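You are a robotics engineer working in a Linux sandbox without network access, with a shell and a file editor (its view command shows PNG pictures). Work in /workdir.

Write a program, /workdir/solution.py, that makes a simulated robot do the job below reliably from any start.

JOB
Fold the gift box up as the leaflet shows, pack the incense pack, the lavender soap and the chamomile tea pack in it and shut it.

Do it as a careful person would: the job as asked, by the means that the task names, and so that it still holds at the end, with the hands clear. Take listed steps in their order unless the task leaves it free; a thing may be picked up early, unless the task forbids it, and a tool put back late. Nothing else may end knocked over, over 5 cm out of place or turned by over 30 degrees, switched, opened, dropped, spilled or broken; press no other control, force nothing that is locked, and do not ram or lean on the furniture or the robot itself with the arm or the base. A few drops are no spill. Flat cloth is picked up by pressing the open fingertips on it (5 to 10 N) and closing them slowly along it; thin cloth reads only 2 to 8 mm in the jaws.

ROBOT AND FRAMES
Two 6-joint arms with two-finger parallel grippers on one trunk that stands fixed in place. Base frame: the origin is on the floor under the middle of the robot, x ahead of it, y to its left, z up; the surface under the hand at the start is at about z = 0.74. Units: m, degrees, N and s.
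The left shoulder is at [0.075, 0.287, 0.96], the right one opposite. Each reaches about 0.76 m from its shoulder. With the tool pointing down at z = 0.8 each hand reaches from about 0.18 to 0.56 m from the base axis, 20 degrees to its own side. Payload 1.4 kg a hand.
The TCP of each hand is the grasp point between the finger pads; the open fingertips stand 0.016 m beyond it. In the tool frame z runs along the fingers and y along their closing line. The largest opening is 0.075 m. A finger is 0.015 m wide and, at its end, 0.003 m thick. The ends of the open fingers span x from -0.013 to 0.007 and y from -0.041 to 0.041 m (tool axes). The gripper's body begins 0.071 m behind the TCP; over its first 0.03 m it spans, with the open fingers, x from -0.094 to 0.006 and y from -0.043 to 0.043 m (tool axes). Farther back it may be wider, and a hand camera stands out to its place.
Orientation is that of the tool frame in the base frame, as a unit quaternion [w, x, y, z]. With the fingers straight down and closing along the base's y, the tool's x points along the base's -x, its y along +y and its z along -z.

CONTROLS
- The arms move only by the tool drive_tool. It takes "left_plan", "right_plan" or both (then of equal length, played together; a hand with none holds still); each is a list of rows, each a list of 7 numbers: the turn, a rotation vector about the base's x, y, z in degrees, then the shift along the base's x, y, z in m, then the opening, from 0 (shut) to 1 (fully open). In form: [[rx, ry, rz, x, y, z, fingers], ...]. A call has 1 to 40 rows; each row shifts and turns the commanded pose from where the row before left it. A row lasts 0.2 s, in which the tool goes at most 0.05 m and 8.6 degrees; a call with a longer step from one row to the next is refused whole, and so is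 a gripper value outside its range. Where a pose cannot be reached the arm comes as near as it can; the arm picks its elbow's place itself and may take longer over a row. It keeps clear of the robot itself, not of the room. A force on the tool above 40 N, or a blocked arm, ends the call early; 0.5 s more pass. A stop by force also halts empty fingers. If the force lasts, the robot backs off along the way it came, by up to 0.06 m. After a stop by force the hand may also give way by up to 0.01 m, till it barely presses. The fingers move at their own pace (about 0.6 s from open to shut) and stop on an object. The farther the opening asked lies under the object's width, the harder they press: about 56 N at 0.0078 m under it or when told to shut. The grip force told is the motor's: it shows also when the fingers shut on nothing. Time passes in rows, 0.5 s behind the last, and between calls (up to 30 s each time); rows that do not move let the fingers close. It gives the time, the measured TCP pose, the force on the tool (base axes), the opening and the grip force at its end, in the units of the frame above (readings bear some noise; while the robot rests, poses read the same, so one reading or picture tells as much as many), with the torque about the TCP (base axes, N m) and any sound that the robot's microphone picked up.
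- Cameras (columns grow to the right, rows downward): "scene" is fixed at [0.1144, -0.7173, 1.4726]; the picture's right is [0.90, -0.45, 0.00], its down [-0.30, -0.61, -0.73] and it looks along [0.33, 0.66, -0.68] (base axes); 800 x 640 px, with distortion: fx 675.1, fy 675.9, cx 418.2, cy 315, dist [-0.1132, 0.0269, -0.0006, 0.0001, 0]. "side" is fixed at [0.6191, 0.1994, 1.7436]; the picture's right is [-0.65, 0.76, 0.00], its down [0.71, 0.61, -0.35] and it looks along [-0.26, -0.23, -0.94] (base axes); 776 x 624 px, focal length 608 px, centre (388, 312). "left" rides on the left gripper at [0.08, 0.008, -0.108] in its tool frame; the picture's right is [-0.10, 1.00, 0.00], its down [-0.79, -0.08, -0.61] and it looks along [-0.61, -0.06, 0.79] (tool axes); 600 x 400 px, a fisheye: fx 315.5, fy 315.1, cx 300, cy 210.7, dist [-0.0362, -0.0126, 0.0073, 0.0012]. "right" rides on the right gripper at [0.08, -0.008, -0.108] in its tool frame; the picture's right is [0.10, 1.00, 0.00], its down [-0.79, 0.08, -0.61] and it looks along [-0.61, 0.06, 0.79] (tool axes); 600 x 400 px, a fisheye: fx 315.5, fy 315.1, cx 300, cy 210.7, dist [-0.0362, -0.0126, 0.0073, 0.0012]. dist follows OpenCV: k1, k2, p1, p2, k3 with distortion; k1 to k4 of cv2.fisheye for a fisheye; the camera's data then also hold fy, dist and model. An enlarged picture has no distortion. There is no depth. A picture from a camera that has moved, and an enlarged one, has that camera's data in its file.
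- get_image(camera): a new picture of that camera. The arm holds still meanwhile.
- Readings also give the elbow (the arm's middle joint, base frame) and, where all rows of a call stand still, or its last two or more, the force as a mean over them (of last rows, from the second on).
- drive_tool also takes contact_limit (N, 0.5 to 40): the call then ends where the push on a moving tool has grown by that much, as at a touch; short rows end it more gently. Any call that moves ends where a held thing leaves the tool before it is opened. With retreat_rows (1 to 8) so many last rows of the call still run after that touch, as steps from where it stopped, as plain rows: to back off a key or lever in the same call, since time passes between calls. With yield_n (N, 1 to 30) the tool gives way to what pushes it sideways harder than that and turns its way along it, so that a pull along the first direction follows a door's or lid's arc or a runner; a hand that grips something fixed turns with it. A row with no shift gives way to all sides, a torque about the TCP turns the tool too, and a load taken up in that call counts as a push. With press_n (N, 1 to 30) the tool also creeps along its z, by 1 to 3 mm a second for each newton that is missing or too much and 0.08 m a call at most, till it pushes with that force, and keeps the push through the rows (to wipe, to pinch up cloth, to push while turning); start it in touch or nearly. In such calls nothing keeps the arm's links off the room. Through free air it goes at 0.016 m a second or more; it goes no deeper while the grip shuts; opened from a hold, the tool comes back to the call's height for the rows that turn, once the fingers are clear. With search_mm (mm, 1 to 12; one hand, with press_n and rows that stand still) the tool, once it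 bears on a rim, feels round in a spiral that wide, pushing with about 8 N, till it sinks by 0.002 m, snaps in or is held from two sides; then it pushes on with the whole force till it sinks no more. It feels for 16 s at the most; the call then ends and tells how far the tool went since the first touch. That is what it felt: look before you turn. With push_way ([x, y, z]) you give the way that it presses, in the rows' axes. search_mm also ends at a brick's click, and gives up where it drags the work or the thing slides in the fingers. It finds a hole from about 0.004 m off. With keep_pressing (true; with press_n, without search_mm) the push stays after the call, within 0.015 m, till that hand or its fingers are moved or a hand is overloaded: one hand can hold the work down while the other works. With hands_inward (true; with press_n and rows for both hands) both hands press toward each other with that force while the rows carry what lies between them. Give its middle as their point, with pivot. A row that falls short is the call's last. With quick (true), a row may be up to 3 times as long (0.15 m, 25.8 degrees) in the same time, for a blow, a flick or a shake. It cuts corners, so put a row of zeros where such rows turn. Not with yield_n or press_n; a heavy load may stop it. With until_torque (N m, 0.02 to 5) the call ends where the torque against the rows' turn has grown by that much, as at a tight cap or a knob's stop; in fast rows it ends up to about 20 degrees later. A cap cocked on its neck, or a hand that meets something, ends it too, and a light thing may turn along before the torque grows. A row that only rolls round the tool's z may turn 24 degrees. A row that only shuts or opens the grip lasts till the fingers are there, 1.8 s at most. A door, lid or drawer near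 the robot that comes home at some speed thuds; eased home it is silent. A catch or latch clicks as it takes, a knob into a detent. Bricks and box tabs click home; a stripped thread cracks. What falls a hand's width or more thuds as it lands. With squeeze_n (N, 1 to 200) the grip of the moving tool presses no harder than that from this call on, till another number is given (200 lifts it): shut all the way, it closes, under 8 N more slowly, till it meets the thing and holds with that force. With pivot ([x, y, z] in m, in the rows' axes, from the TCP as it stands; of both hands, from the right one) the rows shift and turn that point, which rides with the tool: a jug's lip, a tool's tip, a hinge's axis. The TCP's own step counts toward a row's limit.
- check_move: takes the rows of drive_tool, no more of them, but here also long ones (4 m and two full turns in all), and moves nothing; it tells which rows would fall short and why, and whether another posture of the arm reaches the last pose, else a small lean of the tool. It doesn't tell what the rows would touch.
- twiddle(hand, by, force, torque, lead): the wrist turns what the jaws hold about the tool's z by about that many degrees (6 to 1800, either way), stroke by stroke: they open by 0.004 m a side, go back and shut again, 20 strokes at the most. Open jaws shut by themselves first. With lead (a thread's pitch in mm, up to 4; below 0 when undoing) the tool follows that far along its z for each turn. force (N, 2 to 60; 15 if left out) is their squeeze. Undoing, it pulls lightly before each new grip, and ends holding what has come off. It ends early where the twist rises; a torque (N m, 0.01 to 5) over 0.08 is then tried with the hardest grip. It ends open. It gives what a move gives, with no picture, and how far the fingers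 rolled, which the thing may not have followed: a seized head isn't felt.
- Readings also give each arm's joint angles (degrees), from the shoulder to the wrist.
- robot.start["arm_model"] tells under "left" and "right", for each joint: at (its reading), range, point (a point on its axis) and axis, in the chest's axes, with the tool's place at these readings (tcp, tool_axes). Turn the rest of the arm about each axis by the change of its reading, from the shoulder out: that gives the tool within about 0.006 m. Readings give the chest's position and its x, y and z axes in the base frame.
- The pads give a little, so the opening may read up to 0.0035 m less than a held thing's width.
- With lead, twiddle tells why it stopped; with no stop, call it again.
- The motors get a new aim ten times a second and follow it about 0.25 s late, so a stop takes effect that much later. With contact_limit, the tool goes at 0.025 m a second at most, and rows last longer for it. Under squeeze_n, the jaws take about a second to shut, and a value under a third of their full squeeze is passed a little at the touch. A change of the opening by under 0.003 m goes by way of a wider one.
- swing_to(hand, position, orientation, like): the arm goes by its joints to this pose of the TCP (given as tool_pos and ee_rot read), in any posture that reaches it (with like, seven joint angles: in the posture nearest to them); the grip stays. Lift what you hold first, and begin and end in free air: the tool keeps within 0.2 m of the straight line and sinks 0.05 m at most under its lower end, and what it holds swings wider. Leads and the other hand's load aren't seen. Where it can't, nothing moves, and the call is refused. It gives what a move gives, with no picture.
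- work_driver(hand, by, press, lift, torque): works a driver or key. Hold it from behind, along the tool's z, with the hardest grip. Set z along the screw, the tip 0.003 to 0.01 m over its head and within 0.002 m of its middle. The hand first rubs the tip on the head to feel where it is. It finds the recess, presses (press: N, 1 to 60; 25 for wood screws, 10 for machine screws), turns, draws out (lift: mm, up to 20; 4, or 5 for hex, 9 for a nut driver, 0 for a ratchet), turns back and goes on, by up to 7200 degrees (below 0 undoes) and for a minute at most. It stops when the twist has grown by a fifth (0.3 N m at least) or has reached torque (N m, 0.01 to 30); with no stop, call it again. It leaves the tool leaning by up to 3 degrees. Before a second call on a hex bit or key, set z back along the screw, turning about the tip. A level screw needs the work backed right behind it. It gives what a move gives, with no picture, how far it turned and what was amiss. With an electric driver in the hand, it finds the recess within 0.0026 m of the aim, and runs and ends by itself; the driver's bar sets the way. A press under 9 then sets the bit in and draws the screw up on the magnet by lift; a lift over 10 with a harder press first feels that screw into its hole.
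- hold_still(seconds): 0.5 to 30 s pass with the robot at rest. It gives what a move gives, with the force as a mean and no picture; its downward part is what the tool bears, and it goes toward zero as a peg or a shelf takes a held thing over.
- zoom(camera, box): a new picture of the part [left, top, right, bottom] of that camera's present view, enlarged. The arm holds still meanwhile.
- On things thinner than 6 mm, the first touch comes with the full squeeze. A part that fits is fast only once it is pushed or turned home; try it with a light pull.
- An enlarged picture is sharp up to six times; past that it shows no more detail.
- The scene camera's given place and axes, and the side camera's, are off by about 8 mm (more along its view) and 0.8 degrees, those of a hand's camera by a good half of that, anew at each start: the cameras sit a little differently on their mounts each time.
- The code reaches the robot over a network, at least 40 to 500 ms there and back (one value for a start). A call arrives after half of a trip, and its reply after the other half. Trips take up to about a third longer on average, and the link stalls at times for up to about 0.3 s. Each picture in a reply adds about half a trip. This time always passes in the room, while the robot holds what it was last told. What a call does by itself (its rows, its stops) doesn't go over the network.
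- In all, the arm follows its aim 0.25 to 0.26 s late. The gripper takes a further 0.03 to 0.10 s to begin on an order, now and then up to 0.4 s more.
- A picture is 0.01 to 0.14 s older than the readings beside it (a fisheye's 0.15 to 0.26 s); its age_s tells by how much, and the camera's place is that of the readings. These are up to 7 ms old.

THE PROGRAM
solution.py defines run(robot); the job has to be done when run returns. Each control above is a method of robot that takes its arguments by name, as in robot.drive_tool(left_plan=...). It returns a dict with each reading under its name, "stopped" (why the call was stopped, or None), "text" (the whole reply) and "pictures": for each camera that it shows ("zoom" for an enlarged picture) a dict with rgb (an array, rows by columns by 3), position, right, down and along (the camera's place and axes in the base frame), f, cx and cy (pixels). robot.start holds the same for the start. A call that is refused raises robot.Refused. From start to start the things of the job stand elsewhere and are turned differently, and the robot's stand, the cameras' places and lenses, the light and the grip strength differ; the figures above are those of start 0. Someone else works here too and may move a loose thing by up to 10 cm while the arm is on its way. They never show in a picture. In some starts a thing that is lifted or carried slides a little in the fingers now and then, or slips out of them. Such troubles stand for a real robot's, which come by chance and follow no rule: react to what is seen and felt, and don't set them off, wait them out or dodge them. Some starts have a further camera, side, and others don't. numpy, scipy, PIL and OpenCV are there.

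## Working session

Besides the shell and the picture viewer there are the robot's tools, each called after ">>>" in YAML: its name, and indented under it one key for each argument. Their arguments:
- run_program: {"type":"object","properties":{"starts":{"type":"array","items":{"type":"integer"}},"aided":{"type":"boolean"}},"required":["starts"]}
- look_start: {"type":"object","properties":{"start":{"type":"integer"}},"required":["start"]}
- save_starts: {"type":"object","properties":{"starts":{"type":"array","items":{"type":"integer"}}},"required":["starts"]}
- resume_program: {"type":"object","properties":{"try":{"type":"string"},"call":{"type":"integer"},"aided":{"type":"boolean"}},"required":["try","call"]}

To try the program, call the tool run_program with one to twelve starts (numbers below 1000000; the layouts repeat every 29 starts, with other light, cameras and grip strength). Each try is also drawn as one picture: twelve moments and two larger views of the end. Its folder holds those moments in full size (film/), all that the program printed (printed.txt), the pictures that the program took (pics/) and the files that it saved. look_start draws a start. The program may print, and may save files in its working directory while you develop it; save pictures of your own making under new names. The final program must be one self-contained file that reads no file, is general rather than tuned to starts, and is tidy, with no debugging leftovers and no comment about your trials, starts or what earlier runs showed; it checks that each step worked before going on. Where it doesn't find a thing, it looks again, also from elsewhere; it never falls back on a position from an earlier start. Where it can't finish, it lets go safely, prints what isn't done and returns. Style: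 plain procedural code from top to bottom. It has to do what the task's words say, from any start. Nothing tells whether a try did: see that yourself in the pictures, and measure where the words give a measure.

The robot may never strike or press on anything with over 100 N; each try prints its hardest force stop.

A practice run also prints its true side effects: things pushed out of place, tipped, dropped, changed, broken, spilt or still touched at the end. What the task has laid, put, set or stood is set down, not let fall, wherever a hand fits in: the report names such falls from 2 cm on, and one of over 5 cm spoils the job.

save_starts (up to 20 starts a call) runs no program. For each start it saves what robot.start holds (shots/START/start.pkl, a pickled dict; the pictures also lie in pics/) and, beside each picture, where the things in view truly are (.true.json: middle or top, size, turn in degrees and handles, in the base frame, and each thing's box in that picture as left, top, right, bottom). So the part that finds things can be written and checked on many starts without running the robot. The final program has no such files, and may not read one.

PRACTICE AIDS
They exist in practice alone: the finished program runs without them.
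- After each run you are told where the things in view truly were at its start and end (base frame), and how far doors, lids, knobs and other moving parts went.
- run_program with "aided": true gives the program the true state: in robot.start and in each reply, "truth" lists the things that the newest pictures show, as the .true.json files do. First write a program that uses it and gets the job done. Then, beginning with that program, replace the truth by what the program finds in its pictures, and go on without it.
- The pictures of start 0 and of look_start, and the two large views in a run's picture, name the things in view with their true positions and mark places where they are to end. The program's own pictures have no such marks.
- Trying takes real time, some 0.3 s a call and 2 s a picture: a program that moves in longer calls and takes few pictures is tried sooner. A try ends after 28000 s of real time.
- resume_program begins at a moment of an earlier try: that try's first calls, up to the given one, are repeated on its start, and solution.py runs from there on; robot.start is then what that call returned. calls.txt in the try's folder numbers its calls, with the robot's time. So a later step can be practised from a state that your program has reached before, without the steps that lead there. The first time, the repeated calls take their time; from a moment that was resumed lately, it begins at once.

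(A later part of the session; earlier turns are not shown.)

View /workdir/v/packed89.jpg

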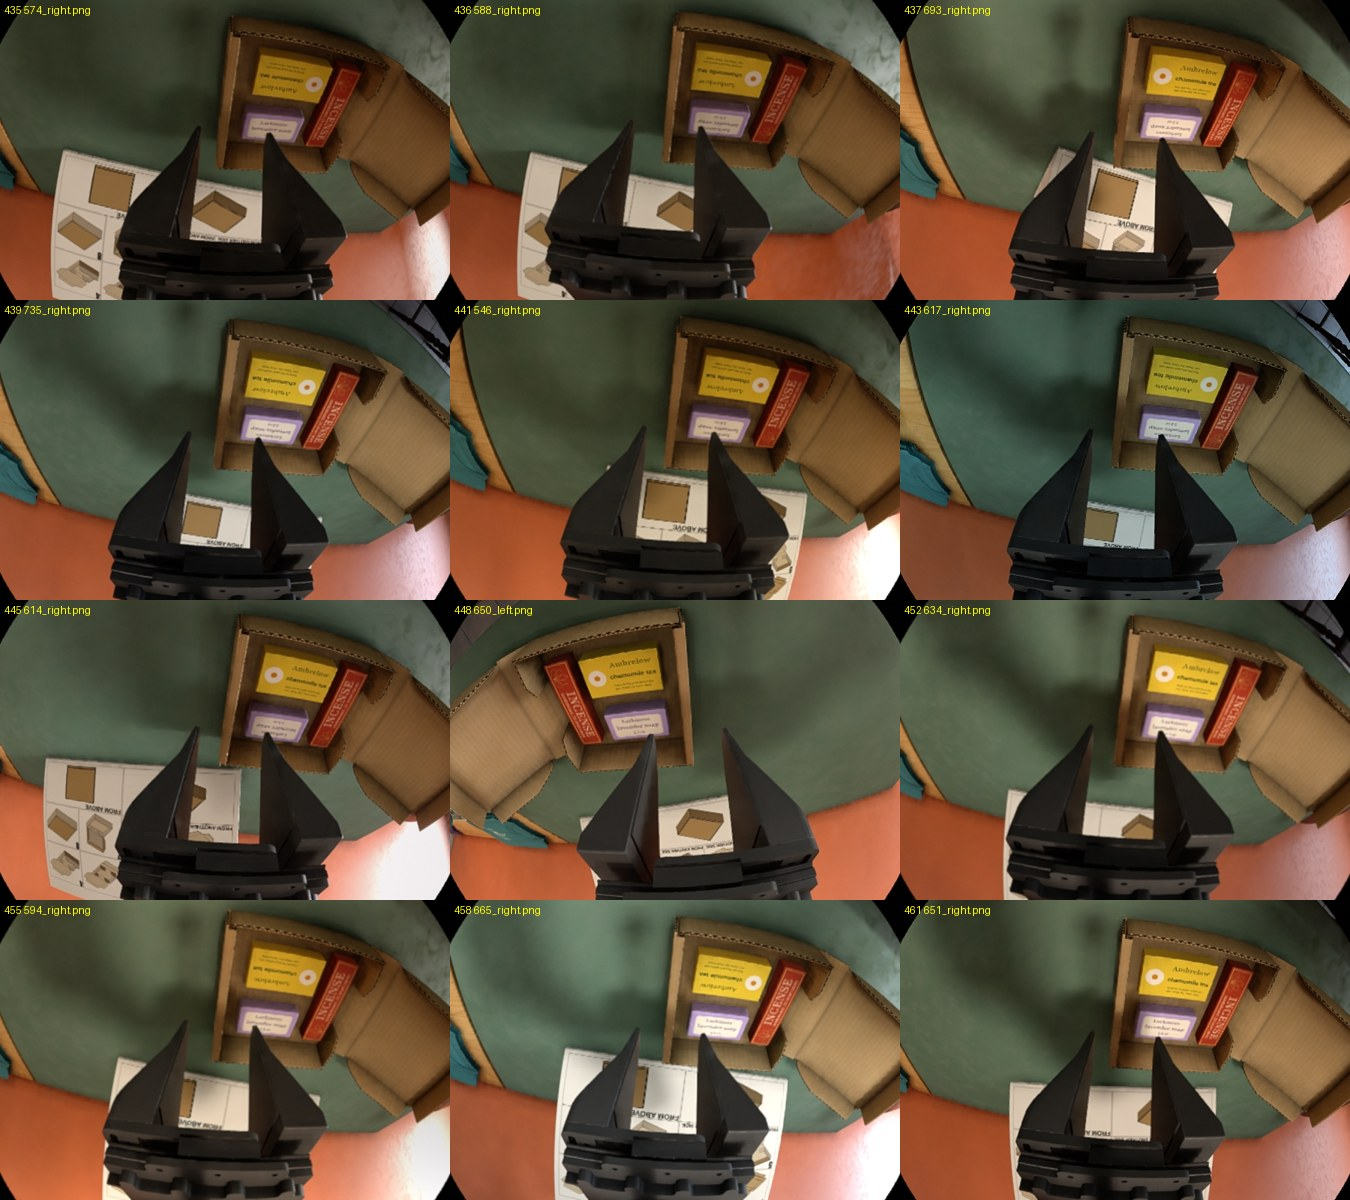

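View /workdir/v/shut89.jpg

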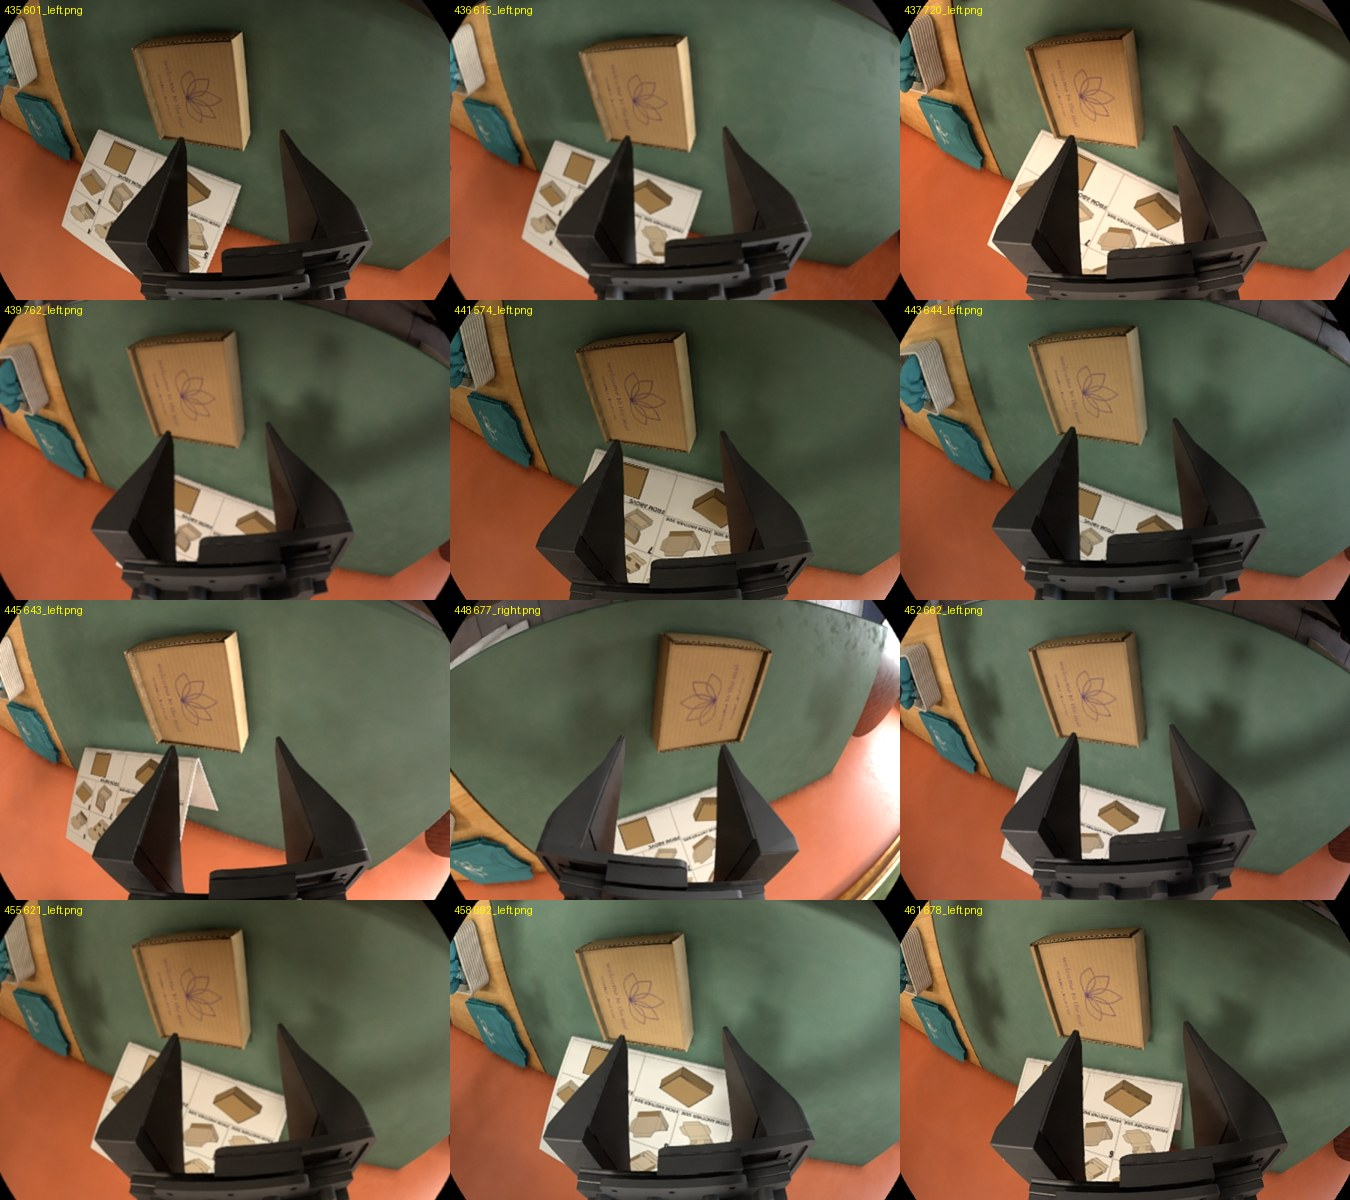

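View /workdir/runs/089_start439/film.png

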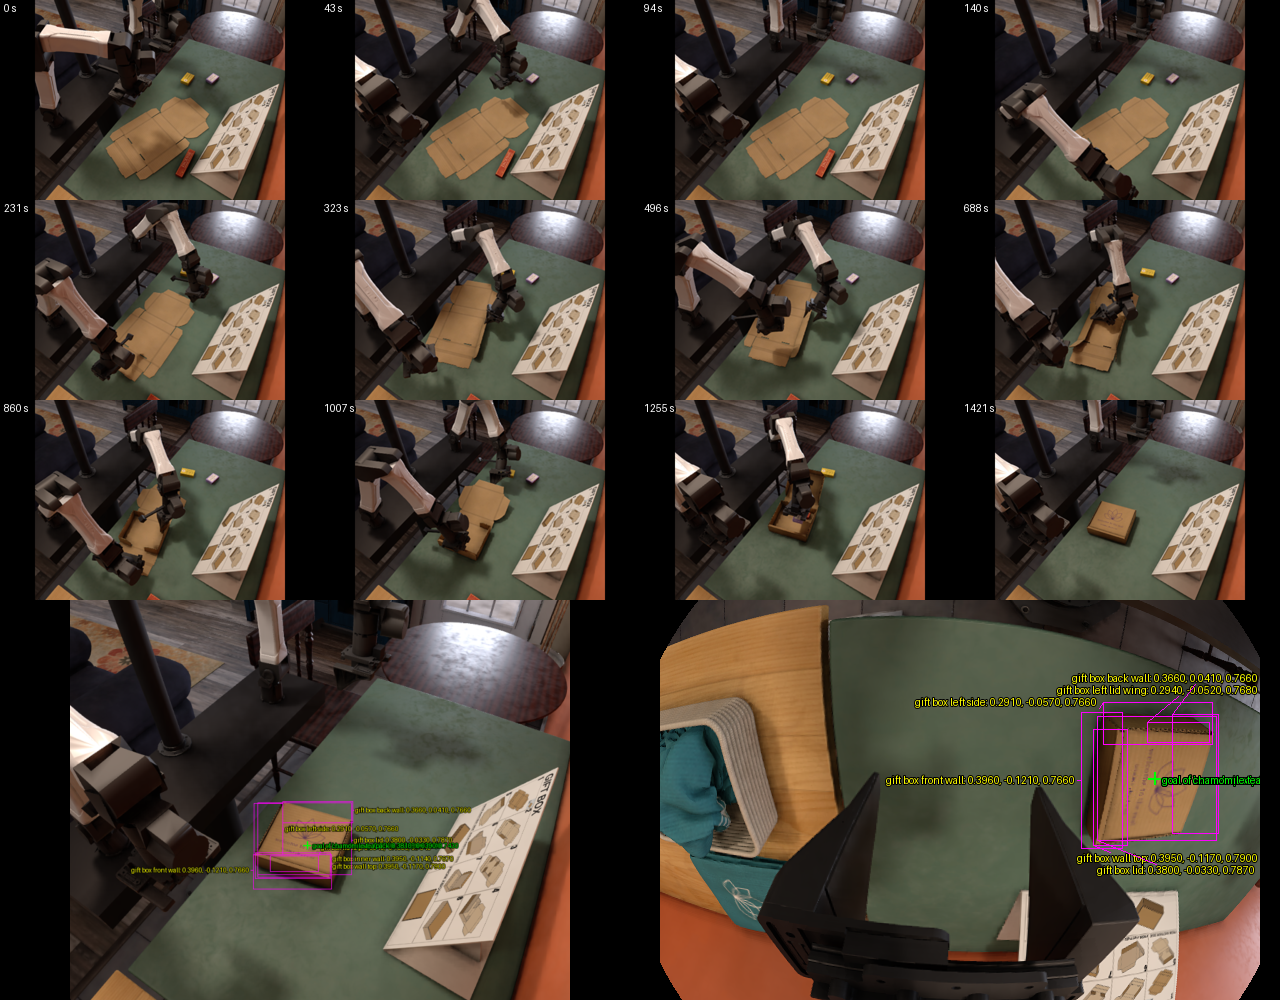

